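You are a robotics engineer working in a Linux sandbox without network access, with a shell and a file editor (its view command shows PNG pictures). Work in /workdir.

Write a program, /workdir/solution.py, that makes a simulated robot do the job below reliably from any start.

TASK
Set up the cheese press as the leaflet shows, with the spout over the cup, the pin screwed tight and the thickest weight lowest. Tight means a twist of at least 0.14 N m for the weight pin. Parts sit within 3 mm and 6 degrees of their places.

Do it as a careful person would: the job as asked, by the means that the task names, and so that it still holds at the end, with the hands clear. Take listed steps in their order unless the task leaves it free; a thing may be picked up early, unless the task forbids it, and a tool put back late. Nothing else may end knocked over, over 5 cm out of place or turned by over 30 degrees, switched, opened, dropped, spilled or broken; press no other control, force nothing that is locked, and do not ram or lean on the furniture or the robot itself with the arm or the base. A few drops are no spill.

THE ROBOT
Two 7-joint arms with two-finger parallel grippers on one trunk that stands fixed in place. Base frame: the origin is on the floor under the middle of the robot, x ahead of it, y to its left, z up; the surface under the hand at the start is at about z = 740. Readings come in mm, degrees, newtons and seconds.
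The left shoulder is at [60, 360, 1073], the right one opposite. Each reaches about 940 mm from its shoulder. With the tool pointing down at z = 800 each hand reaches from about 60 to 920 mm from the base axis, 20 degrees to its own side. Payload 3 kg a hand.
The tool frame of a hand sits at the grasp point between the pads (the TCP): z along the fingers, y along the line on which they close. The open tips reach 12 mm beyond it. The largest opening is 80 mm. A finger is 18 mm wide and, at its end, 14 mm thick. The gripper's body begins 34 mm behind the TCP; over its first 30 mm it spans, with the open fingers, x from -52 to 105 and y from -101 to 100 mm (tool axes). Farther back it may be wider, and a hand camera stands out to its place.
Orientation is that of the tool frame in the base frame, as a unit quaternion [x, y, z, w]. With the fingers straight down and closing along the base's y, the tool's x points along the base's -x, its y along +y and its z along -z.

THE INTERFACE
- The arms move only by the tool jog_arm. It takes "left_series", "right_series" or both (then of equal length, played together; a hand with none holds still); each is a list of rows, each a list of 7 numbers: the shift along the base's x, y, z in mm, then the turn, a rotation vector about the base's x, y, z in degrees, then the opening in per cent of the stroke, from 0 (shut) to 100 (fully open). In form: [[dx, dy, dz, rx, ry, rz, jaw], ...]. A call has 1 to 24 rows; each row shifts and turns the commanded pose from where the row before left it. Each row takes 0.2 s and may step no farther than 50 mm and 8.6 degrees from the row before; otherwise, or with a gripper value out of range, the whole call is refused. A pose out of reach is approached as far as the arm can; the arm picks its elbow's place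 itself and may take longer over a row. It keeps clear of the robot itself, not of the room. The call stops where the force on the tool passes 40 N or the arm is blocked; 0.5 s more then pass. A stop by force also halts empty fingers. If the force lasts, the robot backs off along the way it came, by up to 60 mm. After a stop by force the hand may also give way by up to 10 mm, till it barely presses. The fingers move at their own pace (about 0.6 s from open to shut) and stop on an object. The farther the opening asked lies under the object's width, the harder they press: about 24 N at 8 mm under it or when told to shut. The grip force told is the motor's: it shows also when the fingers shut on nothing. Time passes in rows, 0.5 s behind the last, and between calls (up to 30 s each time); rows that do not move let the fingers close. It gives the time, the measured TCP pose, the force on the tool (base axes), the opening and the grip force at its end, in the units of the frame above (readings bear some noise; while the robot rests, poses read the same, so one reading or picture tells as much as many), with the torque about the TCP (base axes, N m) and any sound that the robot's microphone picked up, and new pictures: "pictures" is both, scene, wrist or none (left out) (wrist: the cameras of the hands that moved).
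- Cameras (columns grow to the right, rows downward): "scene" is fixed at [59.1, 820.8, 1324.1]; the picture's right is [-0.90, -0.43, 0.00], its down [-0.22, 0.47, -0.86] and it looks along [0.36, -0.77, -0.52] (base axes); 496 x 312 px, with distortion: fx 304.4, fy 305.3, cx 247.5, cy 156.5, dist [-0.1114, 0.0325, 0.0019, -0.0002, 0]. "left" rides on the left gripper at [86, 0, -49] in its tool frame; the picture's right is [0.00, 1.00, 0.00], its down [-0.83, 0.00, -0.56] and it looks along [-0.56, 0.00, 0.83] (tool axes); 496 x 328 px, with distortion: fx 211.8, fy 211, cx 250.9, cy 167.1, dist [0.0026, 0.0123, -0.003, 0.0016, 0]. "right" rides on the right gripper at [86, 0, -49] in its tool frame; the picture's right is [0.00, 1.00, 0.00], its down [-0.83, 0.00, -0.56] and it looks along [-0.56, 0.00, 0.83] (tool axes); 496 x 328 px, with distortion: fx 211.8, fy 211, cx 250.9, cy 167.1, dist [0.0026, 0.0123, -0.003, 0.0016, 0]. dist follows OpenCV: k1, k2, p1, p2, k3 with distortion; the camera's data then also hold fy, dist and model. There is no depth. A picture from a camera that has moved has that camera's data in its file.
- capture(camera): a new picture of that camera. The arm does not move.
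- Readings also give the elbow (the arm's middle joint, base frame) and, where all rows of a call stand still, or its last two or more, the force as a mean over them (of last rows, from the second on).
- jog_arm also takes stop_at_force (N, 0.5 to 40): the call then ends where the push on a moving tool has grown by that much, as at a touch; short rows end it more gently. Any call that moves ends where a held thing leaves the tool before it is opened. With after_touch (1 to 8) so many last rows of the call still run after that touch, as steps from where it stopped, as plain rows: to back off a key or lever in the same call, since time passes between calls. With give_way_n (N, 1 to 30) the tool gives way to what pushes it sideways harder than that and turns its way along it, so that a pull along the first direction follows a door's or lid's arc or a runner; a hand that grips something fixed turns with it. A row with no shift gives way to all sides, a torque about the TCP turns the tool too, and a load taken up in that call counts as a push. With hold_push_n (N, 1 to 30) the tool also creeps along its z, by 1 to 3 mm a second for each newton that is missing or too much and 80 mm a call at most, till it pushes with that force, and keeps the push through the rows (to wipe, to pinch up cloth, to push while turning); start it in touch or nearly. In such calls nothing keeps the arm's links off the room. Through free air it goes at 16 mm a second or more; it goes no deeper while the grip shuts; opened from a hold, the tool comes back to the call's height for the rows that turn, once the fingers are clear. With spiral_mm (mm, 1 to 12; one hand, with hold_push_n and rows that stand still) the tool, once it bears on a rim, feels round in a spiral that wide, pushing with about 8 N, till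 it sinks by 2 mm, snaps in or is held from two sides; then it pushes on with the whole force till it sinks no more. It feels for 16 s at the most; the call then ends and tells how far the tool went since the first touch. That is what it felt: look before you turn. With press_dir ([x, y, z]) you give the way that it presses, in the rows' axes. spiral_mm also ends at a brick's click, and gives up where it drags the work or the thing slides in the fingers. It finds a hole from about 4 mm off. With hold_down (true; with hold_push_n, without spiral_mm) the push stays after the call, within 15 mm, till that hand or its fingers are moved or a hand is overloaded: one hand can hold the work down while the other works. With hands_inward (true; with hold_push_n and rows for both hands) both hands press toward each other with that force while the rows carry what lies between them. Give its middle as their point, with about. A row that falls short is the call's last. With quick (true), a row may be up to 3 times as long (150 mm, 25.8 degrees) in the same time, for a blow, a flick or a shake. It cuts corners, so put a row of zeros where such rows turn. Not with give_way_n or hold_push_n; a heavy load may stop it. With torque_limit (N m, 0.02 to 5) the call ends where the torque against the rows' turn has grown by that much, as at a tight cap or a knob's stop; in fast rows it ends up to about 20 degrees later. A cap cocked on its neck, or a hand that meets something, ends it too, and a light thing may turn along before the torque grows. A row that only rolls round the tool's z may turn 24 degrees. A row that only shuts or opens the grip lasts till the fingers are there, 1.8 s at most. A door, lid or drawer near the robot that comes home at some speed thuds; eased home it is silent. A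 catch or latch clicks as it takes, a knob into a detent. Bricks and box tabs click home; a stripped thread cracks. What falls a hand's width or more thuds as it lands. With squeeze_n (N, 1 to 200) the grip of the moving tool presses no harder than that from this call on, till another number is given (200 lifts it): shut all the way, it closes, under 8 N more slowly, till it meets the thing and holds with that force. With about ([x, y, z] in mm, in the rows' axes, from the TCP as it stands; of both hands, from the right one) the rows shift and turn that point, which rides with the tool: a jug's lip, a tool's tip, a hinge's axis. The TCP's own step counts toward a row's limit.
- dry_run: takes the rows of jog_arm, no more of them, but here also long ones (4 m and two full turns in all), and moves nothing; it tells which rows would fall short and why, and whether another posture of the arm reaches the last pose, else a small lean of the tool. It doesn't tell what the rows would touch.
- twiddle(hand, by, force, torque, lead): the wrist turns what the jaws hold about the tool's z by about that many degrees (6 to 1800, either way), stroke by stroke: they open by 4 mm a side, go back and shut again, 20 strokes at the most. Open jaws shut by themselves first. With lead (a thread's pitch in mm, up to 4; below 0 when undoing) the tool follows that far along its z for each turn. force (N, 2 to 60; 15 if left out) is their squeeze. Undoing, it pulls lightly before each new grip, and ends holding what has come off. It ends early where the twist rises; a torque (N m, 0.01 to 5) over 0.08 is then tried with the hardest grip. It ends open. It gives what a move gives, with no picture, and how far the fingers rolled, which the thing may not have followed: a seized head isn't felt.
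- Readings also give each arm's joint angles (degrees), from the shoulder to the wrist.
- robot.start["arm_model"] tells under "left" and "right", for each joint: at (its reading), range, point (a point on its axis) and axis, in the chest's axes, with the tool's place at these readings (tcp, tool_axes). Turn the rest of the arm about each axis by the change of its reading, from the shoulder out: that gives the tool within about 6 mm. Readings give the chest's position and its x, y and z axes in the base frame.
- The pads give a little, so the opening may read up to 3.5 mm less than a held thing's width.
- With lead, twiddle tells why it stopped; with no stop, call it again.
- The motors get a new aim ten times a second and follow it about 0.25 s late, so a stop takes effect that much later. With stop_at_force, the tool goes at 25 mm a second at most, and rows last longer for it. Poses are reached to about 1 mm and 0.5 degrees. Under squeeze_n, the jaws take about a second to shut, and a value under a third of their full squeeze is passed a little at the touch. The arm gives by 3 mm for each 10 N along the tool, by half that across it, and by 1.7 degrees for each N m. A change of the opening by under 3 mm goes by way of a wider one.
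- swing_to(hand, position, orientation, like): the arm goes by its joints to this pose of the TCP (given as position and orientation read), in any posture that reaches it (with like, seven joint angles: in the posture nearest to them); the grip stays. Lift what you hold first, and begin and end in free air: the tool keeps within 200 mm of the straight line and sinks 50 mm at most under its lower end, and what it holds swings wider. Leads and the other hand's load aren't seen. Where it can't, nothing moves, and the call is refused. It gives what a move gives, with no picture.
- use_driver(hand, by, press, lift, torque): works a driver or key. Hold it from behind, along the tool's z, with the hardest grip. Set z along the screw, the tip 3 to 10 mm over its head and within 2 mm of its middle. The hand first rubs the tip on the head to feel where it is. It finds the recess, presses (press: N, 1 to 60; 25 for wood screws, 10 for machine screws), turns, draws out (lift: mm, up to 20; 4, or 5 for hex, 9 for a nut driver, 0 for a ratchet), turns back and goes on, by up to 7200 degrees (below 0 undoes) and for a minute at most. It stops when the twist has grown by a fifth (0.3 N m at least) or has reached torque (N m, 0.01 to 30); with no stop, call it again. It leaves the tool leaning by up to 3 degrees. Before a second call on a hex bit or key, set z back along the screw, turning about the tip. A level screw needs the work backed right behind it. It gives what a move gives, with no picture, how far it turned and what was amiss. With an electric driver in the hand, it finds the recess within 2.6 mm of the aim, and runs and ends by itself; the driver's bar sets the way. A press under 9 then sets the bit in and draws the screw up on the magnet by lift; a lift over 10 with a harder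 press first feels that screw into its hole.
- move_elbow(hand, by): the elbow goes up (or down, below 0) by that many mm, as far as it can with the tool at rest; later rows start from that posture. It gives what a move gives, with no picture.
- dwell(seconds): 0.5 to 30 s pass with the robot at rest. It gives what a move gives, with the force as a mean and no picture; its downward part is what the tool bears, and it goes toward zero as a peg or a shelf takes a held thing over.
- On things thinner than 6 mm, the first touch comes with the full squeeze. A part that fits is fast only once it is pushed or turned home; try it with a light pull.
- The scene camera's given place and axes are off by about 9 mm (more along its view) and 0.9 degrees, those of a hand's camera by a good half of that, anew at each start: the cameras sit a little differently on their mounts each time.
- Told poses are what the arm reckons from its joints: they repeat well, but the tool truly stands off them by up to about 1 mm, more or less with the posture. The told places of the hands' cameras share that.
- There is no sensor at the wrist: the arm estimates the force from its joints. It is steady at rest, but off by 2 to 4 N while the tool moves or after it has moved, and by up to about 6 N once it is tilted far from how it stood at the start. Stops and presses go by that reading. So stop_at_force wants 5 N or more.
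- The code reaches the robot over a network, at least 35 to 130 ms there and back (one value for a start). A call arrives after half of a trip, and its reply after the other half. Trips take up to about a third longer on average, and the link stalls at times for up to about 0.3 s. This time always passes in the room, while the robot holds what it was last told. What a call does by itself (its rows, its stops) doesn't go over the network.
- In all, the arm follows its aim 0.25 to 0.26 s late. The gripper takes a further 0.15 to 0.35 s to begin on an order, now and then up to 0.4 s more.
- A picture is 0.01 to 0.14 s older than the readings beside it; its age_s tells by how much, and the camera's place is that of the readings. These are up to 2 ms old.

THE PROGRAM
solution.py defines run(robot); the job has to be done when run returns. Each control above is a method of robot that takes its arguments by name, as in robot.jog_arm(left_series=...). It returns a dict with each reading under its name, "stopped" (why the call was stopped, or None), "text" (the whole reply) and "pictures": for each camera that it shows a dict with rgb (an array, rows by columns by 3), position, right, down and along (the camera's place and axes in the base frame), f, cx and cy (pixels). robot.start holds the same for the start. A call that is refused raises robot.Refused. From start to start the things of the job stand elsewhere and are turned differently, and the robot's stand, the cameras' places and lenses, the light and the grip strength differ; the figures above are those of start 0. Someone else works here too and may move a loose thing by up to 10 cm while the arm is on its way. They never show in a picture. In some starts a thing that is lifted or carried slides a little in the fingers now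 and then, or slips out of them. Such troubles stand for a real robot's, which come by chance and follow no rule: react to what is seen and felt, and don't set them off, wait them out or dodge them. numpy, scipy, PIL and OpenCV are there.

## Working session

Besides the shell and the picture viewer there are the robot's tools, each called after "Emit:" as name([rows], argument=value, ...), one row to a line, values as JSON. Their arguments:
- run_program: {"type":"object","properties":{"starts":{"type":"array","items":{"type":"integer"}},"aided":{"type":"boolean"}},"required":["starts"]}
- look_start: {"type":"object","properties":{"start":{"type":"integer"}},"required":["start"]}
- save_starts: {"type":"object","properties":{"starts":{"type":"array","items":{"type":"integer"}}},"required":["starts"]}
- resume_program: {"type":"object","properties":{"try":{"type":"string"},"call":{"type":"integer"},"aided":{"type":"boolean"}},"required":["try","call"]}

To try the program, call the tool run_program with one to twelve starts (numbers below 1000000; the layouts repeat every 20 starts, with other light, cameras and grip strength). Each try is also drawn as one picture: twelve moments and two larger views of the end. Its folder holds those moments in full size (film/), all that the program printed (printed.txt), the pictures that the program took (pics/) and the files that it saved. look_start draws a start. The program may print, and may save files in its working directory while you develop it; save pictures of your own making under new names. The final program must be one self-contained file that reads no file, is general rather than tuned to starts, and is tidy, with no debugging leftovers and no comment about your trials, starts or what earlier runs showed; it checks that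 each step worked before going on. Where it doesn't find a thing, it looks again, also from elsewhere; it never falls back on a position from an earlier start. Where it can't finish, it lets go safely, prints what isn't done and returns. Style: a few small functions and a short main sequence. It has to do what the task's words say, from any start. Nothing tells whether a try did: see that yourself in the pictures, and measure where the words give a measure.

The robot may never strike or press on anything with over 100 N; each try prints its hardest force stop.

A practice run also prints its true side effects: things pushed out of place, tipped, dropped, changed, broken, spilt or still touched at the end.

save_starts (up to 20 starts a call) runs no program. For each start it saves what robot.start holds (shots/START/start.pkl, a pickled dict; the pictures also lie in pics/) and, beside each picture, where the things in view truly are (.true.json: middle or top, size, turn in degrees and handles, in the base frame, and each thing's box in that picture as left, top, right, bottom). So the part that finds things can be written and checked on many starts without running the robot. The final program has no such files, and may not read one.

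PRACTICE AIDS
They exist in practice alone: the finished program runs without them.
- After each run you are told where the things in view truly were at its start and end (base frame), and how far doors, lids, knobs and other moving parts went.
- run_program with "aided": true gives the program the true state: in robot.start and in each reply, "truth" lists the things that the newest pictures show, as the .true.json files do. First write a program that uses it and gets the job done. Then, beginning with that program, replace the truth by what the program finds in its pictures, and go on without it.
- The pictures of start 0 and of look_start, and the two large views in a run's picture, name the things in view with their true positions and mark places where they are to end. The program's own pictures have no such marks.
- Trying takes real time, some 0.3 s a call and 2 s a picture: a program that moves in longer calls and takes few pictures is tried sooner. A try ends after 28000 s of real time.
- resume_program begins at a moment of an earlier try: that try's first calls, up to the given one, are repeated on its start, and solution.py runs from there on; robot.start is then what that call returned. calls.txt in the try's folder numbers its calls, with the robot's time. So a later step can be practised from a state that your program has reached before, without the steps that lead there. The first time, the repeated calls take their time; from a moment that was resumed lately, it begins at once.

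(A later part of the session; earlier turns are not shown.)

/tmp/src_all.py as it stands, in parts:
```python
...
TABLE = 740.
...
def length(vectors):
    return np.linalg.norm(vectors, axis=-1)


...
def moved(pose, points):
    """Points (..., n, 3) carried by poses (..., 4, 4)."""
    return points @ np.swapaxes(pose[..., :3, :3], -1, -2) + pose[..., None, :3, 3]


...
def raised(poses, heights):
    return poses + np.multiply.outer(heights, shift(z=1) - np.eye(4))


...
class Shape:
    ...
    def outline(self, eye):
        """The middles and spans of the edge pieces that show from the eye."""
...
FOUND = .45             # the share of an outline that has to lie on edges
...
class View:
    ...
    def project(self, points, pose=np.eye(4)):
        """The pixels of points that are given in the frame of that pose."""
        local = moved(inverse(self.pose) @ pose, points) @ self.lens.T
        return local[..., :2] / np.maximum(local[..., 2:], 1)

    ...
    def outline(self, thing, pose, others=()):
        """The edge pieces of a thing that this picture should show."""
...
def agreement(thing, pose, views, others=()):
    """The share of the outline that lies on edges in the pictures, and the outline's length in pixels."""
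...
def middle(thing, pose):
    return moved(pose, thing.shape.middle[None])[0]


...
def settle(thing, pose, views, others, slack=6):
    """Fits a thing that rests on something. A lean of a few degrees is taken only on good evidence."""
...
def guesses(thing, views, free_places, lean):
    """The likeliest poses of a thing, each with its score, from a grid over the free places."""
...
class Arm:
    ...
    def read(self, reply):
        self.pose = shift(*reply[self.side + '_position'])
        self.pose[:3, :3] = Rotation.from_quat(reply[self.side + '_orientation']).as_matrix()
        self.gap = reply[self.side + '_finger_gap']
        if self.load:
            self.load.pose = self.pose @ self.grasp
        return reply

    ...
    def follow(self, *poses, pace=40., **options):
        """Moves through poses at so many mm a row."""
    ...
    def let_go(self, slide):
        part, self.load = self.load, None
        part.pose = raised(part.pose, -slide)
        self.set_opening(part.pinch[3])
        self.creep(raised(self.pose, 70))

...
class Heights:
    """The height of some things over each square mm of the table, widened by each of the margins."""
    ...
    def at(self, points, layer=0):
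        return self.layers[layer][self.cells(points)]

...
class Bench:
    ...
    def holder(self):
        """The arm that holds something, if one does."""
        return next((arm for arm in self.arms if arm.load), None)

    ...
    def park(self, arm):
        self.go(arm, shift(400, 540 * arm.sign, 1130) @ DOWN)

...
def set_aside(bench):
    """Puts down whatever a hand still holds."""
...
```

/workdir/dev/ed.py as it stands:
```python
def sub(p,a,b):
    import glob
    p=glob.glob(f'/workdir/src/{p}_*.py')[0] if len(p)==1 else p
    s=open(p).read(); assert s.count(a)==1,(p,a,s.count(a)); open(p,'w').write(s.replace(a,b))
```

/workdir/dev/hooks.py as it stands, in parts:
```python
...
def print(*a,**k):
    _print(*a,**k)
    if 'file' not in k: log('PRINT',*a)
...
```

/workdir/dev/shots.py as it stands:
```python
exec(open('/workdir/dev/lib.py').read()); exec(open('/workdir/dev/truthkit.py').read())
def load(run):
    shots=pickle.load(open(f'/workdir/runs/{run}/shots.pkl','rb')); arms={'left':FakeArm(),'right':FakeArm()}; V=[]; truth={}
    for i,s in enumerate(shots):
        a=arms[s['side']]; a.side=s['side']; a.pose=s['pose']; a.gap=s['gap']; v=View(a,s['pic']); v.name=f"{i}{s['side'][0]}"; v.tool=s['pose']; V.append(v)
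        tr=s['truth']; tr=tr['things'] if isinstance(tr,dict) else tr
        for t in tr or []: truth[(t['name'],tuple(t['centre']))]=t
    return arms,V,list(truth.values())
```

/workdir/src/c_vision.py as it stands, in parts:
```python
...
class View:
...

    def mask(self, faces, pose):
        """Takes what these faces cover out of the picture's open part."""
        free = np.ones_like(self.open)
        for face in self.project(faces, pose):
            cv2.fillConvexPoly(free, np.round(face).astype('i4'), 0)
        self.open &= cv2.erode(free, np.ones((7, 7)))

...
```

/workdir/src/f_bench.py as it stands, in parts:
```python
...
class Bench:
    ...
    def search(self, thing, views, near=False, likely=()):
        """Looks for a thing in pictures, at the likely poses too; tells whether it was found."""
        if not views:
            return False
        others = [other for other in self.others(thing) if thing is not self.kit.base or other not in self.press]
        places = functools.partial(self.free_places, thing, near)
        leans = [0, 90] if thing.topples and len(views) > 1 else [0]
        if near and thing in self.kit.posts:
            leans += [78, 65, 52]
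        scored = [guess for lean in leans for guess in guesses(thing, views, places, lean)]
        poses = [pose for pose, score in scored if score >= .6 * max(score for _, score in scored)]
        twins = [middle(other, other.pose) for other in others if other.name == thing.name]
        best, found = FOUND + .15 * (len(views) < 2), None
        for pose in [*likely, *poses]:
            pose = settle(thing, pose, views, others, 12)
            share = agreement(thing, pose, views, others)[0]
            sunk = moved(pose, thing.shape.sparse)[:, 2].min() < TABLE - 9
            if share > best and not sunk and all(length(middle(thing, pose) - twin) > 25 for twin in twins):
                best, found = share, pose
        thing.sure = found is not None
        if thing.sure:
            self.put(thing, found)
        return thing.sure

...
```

```bash
cd /workdir && cat src/g_*.py; cat dev/hooks.py dev/drops.py dev/build.sh dev/t25.py dev/t24.py
```

```text
# ---------------------------------------------------------------- the job

TWIST = .3              # N m to which the pin is screwed
ASIDE = [(0, 0)] * 3 + [(1.2, 0), (-1.2, 0), (0, 1.2), (0, -1.2)]       # where a seat is tried
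AWKWARD = 14            # a grip that costs more is worth changing on the way


class Step(typing.NamedTuple):
    """A part, the thing that it is set by, and its seat there."""
    part: Thing
    support: Thing
    seat: np.ndarray
    entry: float = 0        # how far over its seat it begins to enter
    slide: float = 0        # how far over its seat the hand has to let it go
    play: float = 6         # how far aside it may seem to be; most seats leave no play at all

    def goal(self):
        return self.support.pose @ self.seat @ shift(z=self.slide)

    def met(self):
        off = inverse(self.support.pose @ self.seat) @ self.part.pose
        spin = wrapped(heading(off), self.part.period or 1)
        return length(off[:2, 3]) < self.play and -10 < off[2, 3] < 4 and tilt(off) < 4.5 and abs(spin) < 4


def leaflet_steps(kit):
    thick, medium, thin = kit.weights
    return [Step(kit.cup, kit.base, shift(CUP_RING, 0, 3.5), 4, play=2.4),
            *[Step(post, kit.base, shift(x, y, 28), 22) for post, (x, y) in zip(kit.posts, SOCKETS)],
            Step(kit.tray, kit.base, shift(z=50), 4, play=2),
            Step(kit.mould, kit.base, shift(z=53.5), 10, play=1.8),
            Step(kit.follower, kit.mould, shift(z=55), 25),
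            Step(kit.pusher, kit.follower, shift(z=10), 24),
            Step(kit.plate, kit.base, shift(z=159), 41),
            Step(kit.pin, kit.plate, shift(z=40), 6),
            Step(thick, kit.plate, shift(z=14), 77, slide=16),
            Step(medium, kit.plate, shift(z=44), 47),
            Step(thin, kit.plate, shift(z=62), 29)]


def spare_steps(bench, part):
    """Steps that set a part down where there is room for it, those at a handy distance from the press first."""
    kit, heights = bench.kit, bench.heights(part)
    seats = [] if part in kit.posts else [turn(z=spin) for spin in range(0, part.period or 1, 90)]
    if tilt(part.pose) > 45:
        seats += [turn(z=spin) @ shift(z=3) @ on_its_side(part) for spin in range(0, 360, 90)]
    steps = [Step(part, board, shift(x, y, BOARD) @ seat) for board in kit.boards if board.sure
             for x in (-90, 0, 90) for y in (-90, 0, 90) for seat in seats]
    steps = [step for step in steps if heights.rise(moved(step.goal(), part.shape.sparse))[-2] < 1]
    if part in kit.posts:
        steps += [Step(part, holder, shift(), 20) for holder in kit.holders if holder.pose is not None
                  and heights.at(holder.pose[:3, 3]) < holder.pose[2, 3] + 30]
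    return sorted(steps, key=lambda step: abs(apart(step.goal(), kit.base.pose) - 280))


def plan(bench, step):
    """The step to take now, with its arm and grip: the step itself, or a stop on the way to change the grip."""
    now, part, heights = step, step.part, bench.heights(step.part)
    cost, arm, grip = best_grip(bench.arms, part, part.pose, step.goal(), heights)
    for stop in spare_steps(bench, part):
        if cost > AWKWARD and (second := best_grip(bench.arms, part, stop.goal(), step.goal(), heights)[0]) + 4 < cost:
            first, *hold = best_grip(bench.arms, part, part.pose, stop.goal(), heights)
            if first + 4 < cost:
                cost, now, (arm, grip) = max(first, second) + 4, stop, hold
    if arm is None:
        raise Trouble(f'the {part.name} is out of reach')
    return now, arm, grip


def pick(bench, step):
    """Takes up a step's part; gives the step for which it is held."""
    part = step.part
    if tilt(part.pose) > 45:        # only close pictures tell its ends apart
        bench.confirm(part, bench.views_of(part.pose, (-70, -10, 50, 110, 160), TABLE + 130))
    for _ in range(4):
        now, arm, grip = plan(bench, step)
        if part is bench.kit.plate and now is step:       # in the hand it will hide the press
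            bench.confirm(step.support, bench.view_from(arm, step.goal()[:3, 3] - [0, 0, 100], 30))
        arm.opening = part.pinch[3]
        if bench.approach(arm, part, lambda: part.pose @ grip, 35):
            arm.creep(part.pose @ grip)
            arm.take(part)
            return now
    raise Trouble(f'the {part.name} does not stay where it is seen')


def best_spin(bench, arm, step):
    """The turn about its own axis in which the held part is set down best, or None."""
    part = step.part
    spins = TURNS[SPINS % (part.period or 5) == 0]
    costs = strain(arm, part, step.goal(), step.goal() @ spins @ inverse(arm.grasp), bench.heights(part))
    return spins[costs.argmin()] if np.isfinite(costs).any() else None


def place(bench, arm, step):
    """Sets the held part into its seat, lets go and measures where it stands."""
    def aim():
        return shift(*aside) @ step.goal() @ spin @ inverse(arm.grasp)

    entry = step.entry - step.slide
    for tried, aside in enumerate(ASIDE):
        spin = best_spin(bench, arm, step)
        if spin is None:
            raise Trouble(f'the {step.part.name} cannot be set down from this grip')
        if bench.approach(arm, step.support, aim, entry + 8) and arm.insert(aim(), entry, 2.5 + tried / 3):
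            arm.let_go(step.slide)
            views = [arm.look()]
            step.part.sure = bench.confirm(step.part, views)
            bench.confirm(step.support, views)
            return
    raise Trouble('it does not go in')


def grip_pin(bench):
    """Puts the open fingers round the pin on the plate, straight from above."""
    pin, plate = bench.kit.pin, bench.kit.plate
    seat = shift(z=(inverse(plate.pose) @ pin.pose)[2, 3])
    _, arm, grip = best_grip(bench.arms, pin, plate.pose @ seat, plate.pose @ seat, bench.heights(pin), pitches=[0])
    if arm is None:
        raise Trouble('the pin is out of reach')
    arm.opening = pin.pinch[3]
    if not bench.approach(arm, plate, lambda: plate.pose @ seat @ grip, 35):
        raise Trouble('the plate has moved')
    arm.creep(plate.pose @ seat @ grip)
    return arm


def let_go_of_pin(bench, arm):
    """Opens the fingers and rises; measures how the plate stands over the base, and that the pin is down."""
    kit = bench.kit
    arm.set_opening(kit.pin.pinch[3])
    arm.creep(raised(arm.pose, 45))
    views = [arm.look()]
    seen = bench.confirm(kit.base, views) and bench.confirm(kit.plate, views)
    kit.pin.pose = home = kit.plate.pose @ shift(z=33)
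    if not (seen and bench.confirm(kit.pin, views)) or apart(kit.pin.pose, home) > 3.5:
        raise Trouble('the pin is not seen screwed home')
    kit.pin.pose = home


def tighten(bench):
    """Screws the pin home. That takes the plate along as far as the posts allow, so it is brought back."""
    base, plate = bench.kit.base, bench.kit.plate
    arm = grip_pin(bench)
    for _ in range(4):
        reply = arm.read(bench.robot.twiddle(hand=arm.side, by=1800, force=20, torque=TWIST, lead=1.25))
        if 'torque asked' in reply['text']:
            break
    else:
        raise Trouble('the pin does not get tight')
    let_go_of_pin(bench, arm)
    for _ in range(3):
        back, twist = (base.pose - plate.pose)[:2, 3], wrapped(heading(base.pose) - heading(plate.pose), 180)
        if length(back) > 1.2 or abs(twist) > .8:
            hold = shift(*(plate.pose - arm.pose)[:2, 3], -45) @ arm.pose
            arm.creep(hold)
            arm.set_opening(0)
            arm.follow(shift(*back) @ hold @ turn(z=-twist), pace=1, stop_at_force=6)
            plate.pose = shift(*back) @ plate.pose @ turn(z=twist)
            let_go_of_pin(bench, arm)


def handiest_post(bench, step):
    """The posts are alike: one that has fallen among the others waits till these are out of its way."""
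    post = step.part
    standing = [other for other in bench.kit.posts if other.sure and other not in bench.press and tilt(other.pose) < 10]
    if standing and tilt(post.pose) > 10 and not bench.holder():
        if best_grip(bench.arms, post, post.pose, step.goal(), bench.heights(post))[0] > 2 * AWKWARD:
            post.pose, standing[0].pose = standing[0].pose, post.pose


def carry_out(bench, step):
    """Brings a part to its seat from wherever it is."""
    part = step.part
    if not part.sure:
        bench.find_again(part, likely=[step.support.pose @ step.seat])
    if part in bench.kit.posts:
        handiest_post(bench, step)
    while bench.holder() or not step.met():
        now = step if bench.holder() else pick(bench, step)
        place(bench, bench.holder(), now)
        if not part.sure or now is step and not step.met():
            raise Trouble(f'the {part.name} does not sit in its place')
    if part is bench.kit.pin and step.support is bench.kit.plate:
        tighten(bench)


def set_aside(bench):
    """Puts down whatever a hand still holds."""
    arm = bench.holder()
    if arm:
        step = next((step for step in spare_steps(bench, arm.load) if best_spin(bench, arm, step) is not None), None)
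        if step is None:
            raise Trouble(f'there is no room for the {arm.load.name}')
        place(bench, arm, step)


def persist(bench, step):
    """Tries a step a few times, backing off after each trouble."""
    for tried in range(6):
        try:
            if tried in (2, 4):
                set_aside(bench)
            return carry_out(bench, step._replace(play=step.play + .25 * tried))
        except (Trouble, bench.robot.Refused) as trouble:
            print(f'{step.part.name}: {trouble}')
            for arm in bench.arms:
                arm.back_off(bench.heights(arm.load))
    raise Trouble(f'the {step.part.name} could not be put in place')


def make_room(bench, step, part):
    """Moves a part that is needed later, if it would be hard to reach once the step is done."""
    def cost(start, goal, heights):
        return best_grip(bench.arms, part, start, goal, heights)[0]

    built = copy.copy(step.part)
    built.pose = step.goal()
    if part.sure and length((part.pose - built.pose)[:2, 3]) < 240:
        now, then = bench.heights(part), Heights(bench.kit.known(part, step.part) + [built])
        if cost(part.pose, part.pose, then) > max(AWKWARD, cost(part.pose, part.pose, now) + 8):
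            for stop in spare_steps(bench, part):
                if cost(stop.goal(), stop.goal(), then) < AWKWARD - 4 and np.isfinite(cost(part.pose, stop.goal(), now)):
                    return persist(bench, stop)


def inspect(bench):
    """Looks at the finished press from several sides."""
    views = bench.views_of(bench.kit.base.pose)
    for part in bench.press:
        bench.confirm(part, views)
    amiss = [part.name for part in bench.press if bench.missing(part, views)]
    print('Not seen in place: ' + ', '.join(amiss) if amiss else 'The press is set up.')


def run(robot):
    bench = Bench(robot)
    steps = leaflet_steps(bench.kit)
    try:
        bench.survey()
        for number, step in enumerate(steps, 1):
            for later in steps[number:]:
                make_room(bench, step, later.part)
            persist(bench, step)
            bench.press.append(step.part)
        inspect(bench)
    except (Trouble, robot.Refused) as trouble:
        print(f'Stopped: {trouble}. Not done:', ', '.join(step.part.name for step in steps if step.part not in bench.press))
    try:
        set_aside(bench)
        for arm in bench.arms:
            bench.park(arm)
    except (Trouble, robot.Refused) as trouble:
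        print('The hands could not be cleared:', trouble)


# ---------------------------------------------------------------- dev hooks
import pickle,time,os
np.set_printoptions(precision=1,suppress=True,linewidth=200)
NAMES={'base':'press base','tray':'drip tray','mould':'filled cheese mould','follower':'mould follower','pusher':'pusher block','plate':'press plate','pin':'weight pin','cup':'whey cup','post':'guide post','thick weight':'thick weight','medium weight':'medium weight','thin weight':'thin weight','board':'parts board','leaflet':'leaflet'}
class D: t0=time.time(); calls=0; truth=None; log=None; shots=[]; bench=None; simt=0; spent=0
def log(*a):
    if D.log is None: D.log=open('log.txt','w')
    print(f'[{D.calls} {D.simt:.0f}s {time.time()-D.t0:.0f}r]',*a,file=D.log,flush=True)
def show(p): return 'None' if p is None else f"{p[:3,3]} h{heading(p):.1f} t{tilt(p):.1f}"
def vs_truth(t):
    c=[x for x in D.truth or [] if x['name']==NAMES.get(t.name)]
    if not c or t.pose is None: return ''
    m=moved(t.pose,t.shape.middle[None])[0]; x=min(c,key=lambda x:length((m-x['centre'])[:2]))
    return f"err={m-x['centre']} tilt {x['tilt']}"+(f" yaw {wrapped(heading(t.pose)-90-x['yaw'],t.period):.1f}" if t.period else '')
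class Spy:
    def __init__(s,r): s._r=r; s.start=r.start; s.Refused=r.Refused
    def __getattr__(s,name):
        f=getattr(s._r,name)
        def g(**k):
            t=time.time(); r=f(**k); D.spent+=time.time()-t; D.calls+=1; D.simt=r.get('time',D.simt)
            if name=='capture':
                tr=r.get('truth'); D.truth=tr['things'] if isinstance(tr,dict) else tr; D.pic=r['pictures'][k['camera']]
            side=k.get('hand') or ('left' if 'left_series' in k else 'right')
            if name!='capture' and (r.get('stopped') or name!='jog_arm' or 'spiral_mm' in k or 'torque_limit' in k or 'sound' in r['text'].lower()):
                log('  ',name,{a:b for a,b in k.items() if 'series' not in a},'STOP',r.get('stopped'),r[side+'_position'],'F',r[side+'_force'],'T',r[side+'_torque'],'gap',r[side+'_finger_gap'],' | '.join(l for l in r['text'].split('\n') if not l.startswith(('left_','right_','time','chest')))[:400])
            D.last=r
            return r
        return g
def wrap(owner,name,after,before=None):
    f=owner[name] if isinstance(owner,dict) else getattr(owner,name)
    def g(*a,**k):
        b=before(*a,**k) if before else None
        r=f(*a,**k); after(r,b,*a,**k); return r
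    if isinstance(owner,dict): owner[name]=g
    else: setattr(owner,name,g)
def state(b): return dict(things=[(t.pose,t.sure) for t in b.kit.things],press=[b.kit.things.index(t) for t in b.press],mounts=[a.mount for a in b.arms],openings=[a.opening for a in b.arms])
def _look(v,g0,arm):
    b=D.bench; D.shots.append(dict(call=D.calls,side=arm.side,pose=arm.pose,gap=arm.gap,pic=D.pic,truth=D.truth,state=state(b),load=b.kit.things.index(arm.load) if arm.load else None,grasp0=g0))
    if arm.load:
        d=arm.grasp@inverse(g0); v.mask_fingers(); sh=agreement(arm.load,arm.load.pose,[v]); v.mask(arm.load.shape.faces,arm.load.pose)
        log(f'  #{len(D.shots)-1} inhand',arm.load.name,'d',d[:3,3],rotvec(d),'%.2f %d'%sh,vs_truth(arm.load))
wrap(Arm,'look',_look,lambda arm:arm.grasp)
wrap(Bench,'confirm',lambda r,p,b,t,vs:log(f'  #{len(D.shots)-1} confirm',t.name,r,show(t.pose),'d',(t.pose-p)[:3,3],'%.2f %d'%agreement(t,t.pose,vs[-1:],b.others(t)),vs_truth(t)),lambda b,t,vs:t.pose)
wrap(Bench,'search',lambda r,p,b,t,vs,*a,**k:log('  search',t.name,len(vs),r,show(t.pose),'%.2f %d'%agreement(t,t.pose,vs,b.others(t)) if r else '',vs_truth(t)))
wrap(Bench,'calibrate',lambda r,p,b,arm:log('calibrated',arm.side,len(r),arm.mount[:3,3],rotvec(arm.mount).round(2).tolist(),show(b.kit.base.pose)))
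wrap(Bench,'approach',lambda r,p,b,arm,t,aim,h:r or log('  approach again'))
wrap(Arm,'take',lambda r,p,arm,part:log('  took',part.name,arm.gap))
wrap(Arm,'insert',lambda r,p,arm,goal,e:log('  inserted',r,'off',(arm.pose-goal)[:3,3],'F',D.last[arm.side+'_force']))
wrap(globals(),'plan',lambda r,p,b,s:log(' plan',s.part.name,'direct' if r[0] is s else 'VIA '+show(r[0].goal()),r[1].side,'pitch %.0f'%tilt(r[2]@DOWN)))
def _placed(r,p,b,arm,s):
    off=inverse(s.support.pose@s.seat)@s.part.pose; log(' placed',s.part.name,show(off),s.met())
wrap(globals(),'place',_placed)
def _persist(b,s):
    log('STEP',s.part.name,f'(robot calls took {D.spent:.0f}r)'); pickle.dump(dict(state(b),start={k:v for k,v in b.robot.start.items() if k!='pictures'}),open(f'state_{D.calls}.pkl','wb'))
wrap(globals(),'persist',lambda *a:None,_persist)
_print=print
def print(*a,**k):
    _print(*a,**k)
    if 'file' not in k: log('PRINT',*a)
_init=Bench.__init__
def _bench(self,robot): D.bench=self; _init(self,robot)
Bench.__init__=_bench
_run=run
RESUME=None
def run(robot):
    spy=Spy(robot)
    if RESUME:
        st=pickle.load(open(RESUME,'rb')); spy.start={**st['start'],**robot.start}; D.calls=int(RESUME.split('_')[-1][:-4])
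        L=leaflet_steps; globals()['leaflet_steps']=lambda kit:[s for s in L(kit) if kit.things.index(s.part) not in st['press']]
        def survey(b):
            for t,(p,s) in zip(b.kit.things,st['things']): t.pose,t.sure=p,s
            b.press=[b.kit.things[i] for i in st['press']]
            for a,m,o in zip(b.arms,st['mounts'],st['openings']): a.mount,a.opening=m,o
        Bench.survey=survey
    try: _run(spy)
    finally:
        log('END',f'(robot calls took {D.spent:.0f}r)'); pickle.dump(D.shots,open('shots.pkl','wb'))


# ---- dev: lets parts fall soon after they are lifted, to practise the recovery
import zlib
class Drop: todo=None; rng=None
DROPS=['post']*3; LAST='post'
_take=Arm.take
def _dropping(arm,part):
    _take(arm,part)
    if Drop.todo is None:
        Drop.rng=np.random.default_rng(zlib.crc32(repr(arm.robot.start['left_position']).encode())); Drop.todo=list(DROPS)
    n=getattr(part,'dropped',0)
    if part.name in Drop.todo and not n and tilt(part.pose)<10:
        Drop.todo.remove(part.name); part.dropped=1; h=Drop.rng.uniform(0,60)
        arm.follow(raised(arm.pose,h)); log('DROP',part.name,'at',part.pose[:3,3])
        arm.opening=min(80,arm.gap+8); d=Drop.rng.normal(0,2,2); arm.follow(shift(*d,50)@arm.pose,pace=8); arm.set_opening(0); arm.expect_free(None)
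Arm.take=_dropping
_steps=leaflet_steps
def leaflet_steps(kit):
    s=_steps(kit); return s[:max(i for i,x in enumerate(s) if x.part.name==LAST)+1]
#!/bin/sh
# usage: build.sh [extra files]
cd /workdir && cat src/[a-z]_*.py "$@" > solution.py && python3 -m py_compile solution.py && wc -l solution.py
exec(open('/workdir/dev/t8.py').read().replace("if __name__=='__main__'","if 0"))
T=[]
for run,call in (('016_start45',72),('016_start47',75)):
    S=shots_of(run); idx=[i for i,s in enumerate(S) if s['call']<=call][-3:]; vs=[]
    for i in idx: B,v=scene2(S,i); vs.append(v)
    t=KIT.cup; p0=t.pose; print(show(p0)); c=[x for s in idx for x in S[s]['truth'] if x['name']=='whey cup'][0]; print(c)
    o=B.others(t); places=functools.partial(B.free_places,t,True)
    for lean in (0,90):
        for p,s in guesses(t,vs,places,lean):
            q=settle(t,p,vs,o,12); print(lean,middle(t,p),'%.2f'%s,middle(t,q),'t%.0f %.2f %d'%(tilt(q),*agreement(t,q,vs,o)))
    B.search(t,vs,True,[p0])
    for v in vs: T.append(zoom(v,[(t,t.pose)],np.array(c['centre'],float),110,2))
sheet(T,3)
exec(open('/workdir/dev/t8.py').read().replace("if __name__=='__main__'","if 0"))
import re
run=sys.argv[1]; S=shots_of(run); L=open(f'/workdir/runs/{run}/log.txt').read()
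for m in re.finditer(r'\[(\d+) .*search (post|cup|pin|mould|pusher) 3 .*',L):
    call=int(m[1]); idx=[i for i,s in enumerate(S) if s['call']<=call][-3:]
    vs=[]
    for i in idx: B,v=scene2(S,i); vs.append(v)
    t=[t for t in KIT.things if t.name==m[2] and not t.sure]
    if not t: continue
    t=t[0]; t0=time.time(); ok=B.search(t,vs,True,[t.pose]); mid=middle(t,t.pose)
    c=min([x for s in idx for x in S[s]['truth'] if x['name']==NAMES[t.name]],key=lambda x:length(mid-x['centre']))
    print(m[0][:130]); print('    ->',ok,show(t.pose),'%.2f %d'%agreement(t,t.pose,vs,B.others(t)),mid-c['centre'],c['tilt'],'%.0fs'%(time.time()-t0))
```

```bash
cd /workdir && cat dev/t8.py dev/lib.py dev/lg.sh dev/end.py dev/ed.py; ls runs | tail -30; export OMP_NUM_THREADS=1; python3 dev/t25.py
```

```text
exec(open('/workdir/dev/replay.py').read())
def evaluate(runs,verbose=False,names=None):
  R={}
  for run in runs:
    S=shots_of(run); last=None
    for i,s in enumerate(S):
        if s['load'] is None: last=None; continue
        if names and KIT.things[s['load']].name not in names: continue
        B,v=scene2(S,i); t=B.arms[0].load
        if last!=s['load']: g,vs=s['grasp0'],[]
        last=s['load']
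        g2,vs=refit_grasp(t,g,vs[-2:]+[prep(B,v).from_tool()]); d=g2@inverse(g); g=g2
        pose=v.tool@g; m=middle(t,pose)
        c=[x for x in s['truth'] or [] if x['name']==NAMES[t.name]]
        if not c: continue
        x=min(c,key=lambda x:length(m-x['centre'])); e=m-x['centre']
        final=i+1<len(S) and (S[i+1]['load'] is None or S[i+1]['pose'][2,3]>s['pose'][2,3])
        if final: R.setdefault(t.name,[]).append(np.r_[e,length(rotvec(d)),(e-base_err(B,v,s))@v.tool[:3,:3],agreement(t,g,[v.from_tool()])[0]])
        if verbose: print(run,i,t.name,len(vs),'d',d[:3,3],rotvec(d),'err',e,'*' if final else '')
  for k,e in R.items(): e=np.array(e); print(f'{k:14s} n={len(e)} rms xy {np.sqrt((e[:,:2]**2).sum(1).mean()):.2f} max {length(e[:,:2]).max():.2f} z {e[:,2].mean():.2f}+-{e[:,2].std():.2f} last turn {np.sort(e[:,3])[-3:]} tool bias {e[:,4:7].mean(0)} sd {e[:,4:7].std(0)} share {e[:,7].mean():.2f}')
KIT=Kit()
def base_err(B,v,s):
    c=[x for x in s['truth'] if x['name']=='press base']; b=B.kit.base
    return middle(b,b.pose)-c[0]['centre'] if c else 0
def scene2(shots,i):
    s=shots[i]; B=Bench.__new__(Bench); B.kit=kit=KIT; st=s['state']
    for t,(p,u) in zip(kit.things,st['things']): t.pose,t.sure=p,u
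    B.press=[kit.things[k] for k in st['press']]
    a=FakeArm(); a.mount=st['mounts'][s['side']=='left']; a.pose=s['pose']; a.gap=s['gap']; a.load=kit.things[s['load']] if s['load'] is not None else None; a.side=s['side']; B.arms=[a]
    v=View(a,s['pic']); v.name=f"#{i}{s['side'][0]}"; v.truth=s['truth']; return B,v
def prep(B,v): return v
RUNS=[os.path.basename(r) for r in sorted(glob.glob('/workdir/runs/014*'))]
if __name__=='__main__': evaluate(sys.argv[1:] or RUNS)
import pickle,types,time,glob,json,sys,os
src=''.join(open(f).read() for f in sorted(glob.glob('/workdir/src/[a-z]_*.py')) if os.path.basename(f)[0]<=os.environ.get('UPTO','z'))
exec(compile(src,'/tmp/src_all.py','exec')); open('/tmp/src_all.py','w').write(src)
from PIL import Image
np.set_printoptions(precision=2,suppress=True,linewidth=200)
NOM=None
def nominal():
    s=pickle.load(open('/workdir/shots/0/start.pkl','rb')); p=s['pictures']['right']
    T=shift(*s['right_position']); T[:3,:3]=Rotation.from_quat(s['right_orientation']).as_matrix()
    C=shift(*p['position']); C[:3,:3]=np.transpose([p['right'],p['down'],p['along']]); return inverse(T)@C
NOM=nominal()
class FakeArm:
    def __init__(s,c=np.zeros(6)): s.mount=nudge(c); s.gap=80
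def oldview(f,arm,gap=80):
    r=pickle.load(open(f,'rb')); p=list(r['pictures'].values())[0]
    C=shift(*p['position']); C[:3,:3]=np.transpose([p['right'],p['down'],p['along']])
    arm.pose=C@inverse(NOM); arm.gap=gap; v=View(arm,p); v.name=os.path.basename(f); v.truth=r.get('truth'); return v
def overlay(v,items,others=(),sc=2,mask=True,crop=None):
    im=cv2.resize(np.clip(v.image,0,255).astype('u1'),None,fx=sc,fy=sc,interpolation=cv2.INTER_CUBIC)
    if mask:
        m=cv2.resize(v.open,None,fx=sc,fy=sc,interpolation=cv2.INTER_NEAREST); cs,_=cv2.findContours(m,cv2.RETR_LIST,cv2.CHAIN_APPROX_NONE); cv2.drawContours(im,cs,-1,(255,0,255),1)
    U=[]
    for t,pose in items:
        m,s=v.outline(t,pose,[o for o in others if o is not t])
        if not len(m): continue
        ok=v.edges_near(m,s,pose,1)[3]; u=v.project(m,pose); U.append(u)
        for a,k in zip(u,ok):
            x,y=((a+.5)*sc-.5).round().astype(int); im[y:y+2,x:x+2]=(0,255,0) if k else (255,0,0)
    if crop:
        c=(np.vstack(U).mean(0)*sc).astype(int) if U else np.array([100,100]); im=np.pad(im,((crop,crop),(crop,crop),(0,0)))[c[1]+crop//2:c[1]+crop//2+crop,c[0]+crop//2:c[0]+crop//2+crop]
    im=np.ascontiguousarray(im[::-1,::-1]); cv2.putText(im,getattr(v,'name',''),(3,12),0,.45,(255,255,0)); return im
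def sheet(T,cols,name='v'):
    T=list(T)
    while len(T)%cols: T.append(T[0]*0)
    Image.fromarray(np.vstack([np.hstack(T[i:i+cols]) for i in range(0,len(T),cols)])).save(f'/workdir/pics/{name}.png')
def show(p): return f"{p[:3,3]} h{heading(p):.1f} t{tilt(p):.1f}"
#!/bin/sh
# lg.sh RUN PATTERN N : short log from the first match on
awk "/$2/{f=1} f" /workdir/runs/$1/log.txt | sed -e 's/STOP stopped in \(row [0-9]*\).*got \[/STOP \1 [/' -e 's/ \(left\|right\) joints allow.*//' -e 's/^\[\([0-9]*\) [0-9]*s [0-9]*r\]/\1/' -e "s/jog_arm {'stop_at_force': \([0-9]\)}/f\1/" | cut -c1-150 | head -$3
"""end truth from the last pictures' truth of aided runs, in the true base frame"""
import pickle,sys,glob,numpy as np
np.set_printoptions(precision=1,suppress=True,linewidth=200)
for r in sorted(sum([glob.glob(f'/workdir/runs/{a}*') for a in sys.argv[1:]],[])):
    S=pickle.load(open(r+'/shots.pkl','rb')); T={}
    for s in S[-3:]:
        tr=s['truth'] or []
        for n in {x['name'] for x in tr}:
            c=[x for x in tr if x['name']==n]
            if len(c)>=len(T.get(n,[])): T[n]=c
    if 'press base' not in T: print(r,'no base'); continue
    b=T['press base'][0]; a=np.radians(b['yaw']+90); R=np.array([[np.cos(a),np.sin(a)],[-np.sin(a),np.cos(a)]])
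    def loc(x): return R@(np.array(x['centre'][:2])-b['centre'][:2])-[34.5,0]
    out=[]
    for n,want,z in [('whey cup',(-103.5,0),765),('drip tray',(-18,0),800),('filled cheese mould',(0,0),834),('mould follower',(0,0),866),('pusher block',(0,0),879),('press plate',(0,0),922),('weight pin',(0,0),962),('thick weight',(0,0),928),('medium weight',(0,0),952),('thin weight',(0,0),967)]:
        if n not in T: out.append(n.split()[-1]+' ?'); continue
        x=T[n][0]; d=np.linalg.norm(loc(x)-want)
        out.append(f"{n.split()[-1 if 'weight' not in n or 'pin' in n else 0]} {d:.1f}"+(f"/z{x['centre'][2]-z:+.0f}" if x['centre'][2]!=z else '')+(f"/t{x['tilt']}" if x['tilt'] else '')+(f"/y{(x['yaw']-b['yaw']+90)%180-90:.0f}" if n in('drip tray','press plate') else ''))
    out.append('posts '+','.join(f"{np.linalg.norm(abs(loc(x))-[45,75]):.1f}"+(f"/t{x['tilt']}" if x['tilt'] else '')+(f"/z{x['centre'][2]-854:+.0f}" if x['centre'][2]!=854 else '') for x in T.get('guide post',[])))
    print(r.split('/')[-1],' '.join(out))
def sub(p,a,b):
    import glob
    p=glob.glob(f'/workdir/src/{p}_*.py')[0] if len(p)==1 else p
    s=open(p).read(); assert s.count(a)==1,(p,a,s.count(a)); open(p,'w').write(s.replace(a,b))
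015_start22
015_start23
015_start24
015_start25
015_start27
015_start29
015_start31
015_start35
016_start40
016_start42
016_start43
016_start44
016_start45
016_start47
016_start49
016_start53
016_start54
016_start56
017_start21
017_start26
017_start28
017_start30
017_start32
017_start33
017_start34
017_start36
017_start37
017_start38
017_start39
017_start47
[ 612.57 -263.75  835.31] h14.1 t0.1
{'name': 'whey cup', 'centre': [653.0, -251.0, 772.0], 'size': [54.0, 54.0, 42.0], 'yaw': 32.0, 'tilt': 87, 'foot_top_z': [733.0, 811.0]}
0 [ 563.8  -139.23  763.94] 0.25 [ 563.36 -133.23  735.22] t0 0.76 546
0 [ 477.03 -185.95  779.46] 0.21 [ 469.51 -169.27  750.93] t8 0.70 607
0 [ 643.9  -259.38  769.06] 0.19 [ 647.47 -257.29  767.57] t0 0.39 702
0 [ 663.93 -246.03  761.  ] 0.16 [ 663.28 -242.79  758.86] t5 0.31 653
0 [ 503.73 -392.88  799.58] 0.15 [ 496.68 -402.38  770.  ] t8 0.60 653
90 [ 577.15 -139.23  769.64] 0.26 [ 568.64 -138.43  760.39] t107 0.50 376
90 [ 563.8  -145.9   769.64] 0.25 [ 566.73 -143.74  768.12] t85 0.59 390
90 [ 570.48 -139.23  769.64] 0.23 [ 574.55 -137.31  756.98] t94 0.51 319
90 [ 550.45 -139.23  769.64] 0.22 [ 550.4  -140.14  769.62] t91 0.64 520
90 [ 643.9  -259.38  774.76] 0.21 [ 645.93 -256.09  774.79] t91 0.53 386
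[ 461.19 -143.56  834.69] h12.4 t0.2
{'name': 'whey cup', 'centre': [401.0, -187.0, 773.0], 'size': [54.0, 54.0, 42.0], 'yaw': 98.0, 'tilt': 85, 'foot_top_z': [734.0, 812.0]}
0 [ 396.93 -185.95  768.93] 0.23 [ 400.87 -184.87  766.15] t8 0.50 669
0 [470.35   0.95 767.91] 0.19 [476.82  13.1  740.5 ] t0 0.77 552
0 [ 363.55 -125.88  768.93] 0.18 [ 361.13 -117.17  765.69] t8 0.62 567
0 [363.55  14.3  779.34] 0.18 [361.11  34.32 749.47] t9 0.69 605
0 [ 263.43 -179.28  761.  ] 0.16 [ 263.7  -179.76  765.28] t5 0.36 883
90 [ 396.93 -185.95  774.63] 0.25 [ 399.98 -187.79  774.63] t90 0.48 468
90 [ 637.23 -286.08  774.63] 0.25 [ 633.52 -284.44  774.63] t90 0.36 254
90 [470.35   7.62 770.11] 0.20 [466.87  11.84 758.98] t89 0.56 473
90 [ 403.6  -212.65  774.63] 0.20 [ 405.42 -206.83  786.5 ] t91 0.37 487
90 [470.35  74.37 766.7 ] 0.20 [471.16  70.02 766.7 ] t90 0.27 406
```

```bash
cd /workdir && cat dev/replay.py | head -40; cat > /tmp/e1.py <<'EOF'
exec(open('/workdir/dev/ed.py').read())
sub('f','''        twins = [middle(other, other.pose) for other in others if other.name == thing.name]
        best, found = FOUND + .15 * (len(views) < 2), None
        for pose in [*likely, *poses]:
            pose = settle(thing, pose, views, others, 12)
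            share = agreement(thing, pose, views, others)[0]
            sunk = moved(pose, thing.shape.sparse)[:, 2].min() < TABLE - 9
            if share > best and not sunk and all(length(middle(thing, pose) - twin) > 25 for twin in twins):
                best, found = share, pose
''','''        twins = [middle(other, other.pose) for other in others if other.name == thing.name]
        best, found, heights = FOUND + .15 * (len(views) < 2), None, Heights(others)
        for number, pose in enumerate([*likely, *poses]):
            pose = settle(thing, pose, views, others, 12)
            share = agreement(thing, pose, views, others)[0]
            points = moved(pose, thing.shape.sparse)
            buried = number >= len(likely) and np.mean(heights.at(points) > points[:, 2] + 5) > .3
            sunk = points[:, 2].min() < TABLE - 9
            if share > best and not (sunk or buried) and all(length(middle(thing, pose) - twin) > 25 for twin in twins):
                best, found = share, pose
''')
EOF
python3 /tmp/e1.py; export OMP_NUM_THREADS=1; python3 dev/t24.py 016_start45;  python3 dev/t24.py 016_start47
```

```text
exec(open('/workdir/dev/shots.py').read())
def shots_of(run): return pickle.load(open(f'/workdir/runs/{run}/shots.pkl','rb'))
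def scene(shots,i,mounts=None):
    """bench, view for shot i with the state just after the picture"""
    s=shots[i]; B=Bench.__new__(Bench); B.kit=kit=Kit(); st=s['state']
    for t,(p,u) in zip(kit.things,st['things']): t.pose,t.sure=p,u
    B.press=[kit.things[k] for k in st['press']]
    a=FakeArm(); a.mount=(mounts or st['mounts'])[s['side']=='left']; a.pose=s['pose']; a.gap=s['gap']; a.load=kit.things[s['load']] if s['load'] is not None else None; a.side=s['side']; B.arms=[a]
    v=View(a,s['pic']); v.name=f"#{i}{s['side'][0]}"; v.truth=s['truth']; return B,v
def zoom(v,items,point,half=45,sc=5,others=(),plain=False):
    c=v.project(np.array([point],float))[0]; im=overlay(v,[] if plain else items,others,sc=sc,mask=False)
    H,W=im.shape[:2]; x,y=int(W-(c[0]+.5)*sc),int(H-(c[1]+.5)*sc); h=half*sc
    im=np.pad(im,((2*h,2*h),(2*h,2*h),(0,0)))[y+h:y+3*h,x+h:x+3*h].copy(); cv2.putText(im,v.name,(3,12),0,.45,(255,255,0)); return im
[72 159s 622r]   search cup 3 True [ 563.4 -133.2  714.2] h0.0 t0.0 0.76 546 err=[-89.6 117.8 -36.8] tilt 87
    -> True [ 571.36 -139.02  770.12] h3.1 t91.4 0.64 520 [-102.6   110.86   -2.38] 87 5s
[94 224s 747r]   search post 3 True [ 840.7 -306.1  746.8] h92.6 t89.9 0.79 518 err=[-1.2 40.8 -0.1] tilt 90
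    -> True [ 846.36 -348.29  747.15] h95.8 t90.3 0.96 521 [-0.31 -1.73 -0.24] 90 17s
[177 478s 1209r]   search post 3 True [ 695.6 -166.1  746.8] h105.0 t90.0 0.75 212 err=[  3.9  12.8 -34.1] tilt 72
    -> True [ 846.38 -347.77  747.25] h95.6 t90.4 0.96 571 [-0.05 -1.19 -0.3 ] 90 16s
[75 170s 691r]   search cup 3 True [476.8  13.1 719.5] h-0.0 t0.0 0.77 552 err=[ 75.8 200.1 -32.5] tilt 85
    -> True [487.87  11.84 758.73] h-0.0 t89.3 0.56 473 [ 65.87 198.84 -14.02] 85 6s
[96 234s 849r]   search post 3 True [ 669.6 -222.7  747.8] h66.7 t90.5 0.75 450 err=[19.6 46.3 -4. ] tilt 93
    -> True [ 717.35 -111.91  743.67] h-113.7 t84.2 0.90 507 [-0.7  -0.41  1.29] 93 12s
[178 522s 1520r]   search post 3 True [741.9 -54.8 746.5] h66.6 t89.7 0.81 486 err=[23.8 56.2 -4.1] tilt 93
    -> True [ 717.12 -112.69  743.71] h-113.8 t84.7 0.91 598 [-1.25 -1.12  0.69] 93 19s
```

```bash
cd /workdir && cat > /tmp/e1.py <<'EOF'
exec(open('/workdir/dev/ed.py').read())
sub('f','''        best, found, heights = FOUND + .15 * (len(views) < 2), None, Heights(others)
        for number, pose in enumerate([*likely, *poses]):
            pose = settle(thing, pose, views, others, 12)
            share = agreement(thing, pose, views, others)[0]
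            points = moved(pose, thing.shape.sparse)
            buried = number >= len(likely) and np.mean(heights.at(points) > points[:, 2] + 5) > .3
            sunk = points[:, 2].min() < TABLE - 9
            if share > best and not (sunk or buried) and all(length(middle(thing, pose) - twin) > 25 for twin in twins):
                best, found = share, pose
''','''        best, found = FOUND + .15 * (len(views) < 2), None
        for pose in [*likely, *poses]:
            pose = settle(thing, pose, views, others, 12)
            share = agreement(thing, pose, bare, others)[0]
            sunk = moved(pose, thing.shape.sparse)[:, 2].min() < TABLE - 9
            if share > best and not sunk and all(length(middle(thing, pose) - twin) > 25 for twin in twins):
                best, found = share, pose
''')
sub('f','''        scored = [guess for lean in leans for guess in guesses(thing, views, places, lean)]
''','''        bare = [view.without(others) for view in views] if near else views
        scored = [guess for lean in leans for guess in guesses(thing, bare, places, lean)]
''')
sub('c','''    def mask(self, faces, pose):
''','''    def without(self, things):
        """The same picture without the edges of these things."""
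        view, free = copy.copy(self), np.ones_like(self.open)
        for thing in things:
            middles, spans = self.outline(thing, thing.pose)
            ends = self.project(np.stack([middles - spans / 2, middles + spans / 2], 1), thing.pose)
            cv2.polylines(free, list(np.round(ends).astype('i4')), False, 0, 2)
        view.open = self.open & free
        return view

    def mask(self, faces, pose):
''')
EOF
python3 /tmp/e1.py; export OMP_NUM_THREADS=1; python3 dev/t24.py 016_start45;  python3 dev/t24.py 016_start47
```

```text
[72 159s 622r]   search cup 3 True [ 563.4 -133.2  714.2] h0.0 t0.0 0.76 546 err=[-89.6 117.8 -36.8] tilt 87
    -> True [ 664.66 -269.83  774.14] h124.9 t88.8 0.73 421 [-0.34 -1.6   2.59] 87 6s
[94 224s 747r]   search post 3 True [ 840.7 -306.1  746.8] h92.6 t89.9 0.79 518 err=[-1.2 40.8 -0.1] tilt 90
    -> True [ 846.36 -348.29  747.15] h95.8 t90.3 0.96 521 [-0.31 -1.73 -0.24] 90 17s
[177 478s 1209r]   search post 3 True [ 695.6 -166.1  746.8] h105.0 t90.0 0.75 212 err=[  3.9  12.8 -34.1] tilt 72
    -> True [ 846.38 -347.77  747.25] h95.6 t90.4 0.96 571 [-0.05 -1.19 -0.3 ] 90 16s
[75 170s 691r]   search cup 3 True [476.8  13.1 719.5] h-0.0 t0.0 0.77 552 err=[ 75.8 200.1 -32.5] tilt 85
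    -> True [ 421.09 -186.04  770.29] h3.1 t85.0 0.63 532 [-0.8  -0.23 -0.87] 85 4s
[96 234s 849r]   search post 3 True [ 669.6 -222.7  747.8] h66.7 t90.5 0.75 450 err=[19.6 46.3 -4. ] tilt 93
    -> True [ 717.35 -111.91  743.67] h-113.7 t84.2 0.90 507 [-0.7  -0.41  1.29] 93 5s
[178 522s 1520r]   search post 3 True [741.9 -54.8 746.5] h66.6 t89.7 0.81 486 err=[23.8 56.2 -4.1] tilt 93
    -> True [ 717.12 -112.69  743.71] h-113.8 t84.7 0.91 598 [-1.25 -1.12  0.69] 93 9s
```

```bash
cd /workdir && cat > /tmp/e1.py <<'EOF'
exec(open('/workdir/dev/ed.py').read())
sub('g','''    try:
        set_aside(bench)
        for arm in bench.arms:
            bench.park(arm)
    except (Trouble, robot.Refused) as trouble:
        print('The hands could not be cleared:', trouble)
''','''    try:
        clear_hands(bench)
    except (Trouble, robot.Refused) as trouble:
        print('The hands could not be cleared:', trouble)
''')
sub('g','''def run(robot):
''','''def clear_hands(bench):
    """Puts down what is still held, if need be on whatever is under it, and parks the arms."""
    try:
        set_aside(bench)
    except Trouble:
        if arm := bench.holder():
            arm.follow(raised(arm.pose, TABLE - arm.pose[2, 3]), pace=5, stop_at_force=6)
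            arm.let_go(0)
    for arm in bench.arms:
        bench.park(arm)


def run(robot):
''')
sub('dev/hooks.py',"lambda r,p,arm,goal,e:","lambda r,p,arm,goal,*e:")
EOF
python3 /tmp/e1.py; sh dev/build.sh dev/hooks.py dev/drops.py
```

```text
1463 solution.py
```

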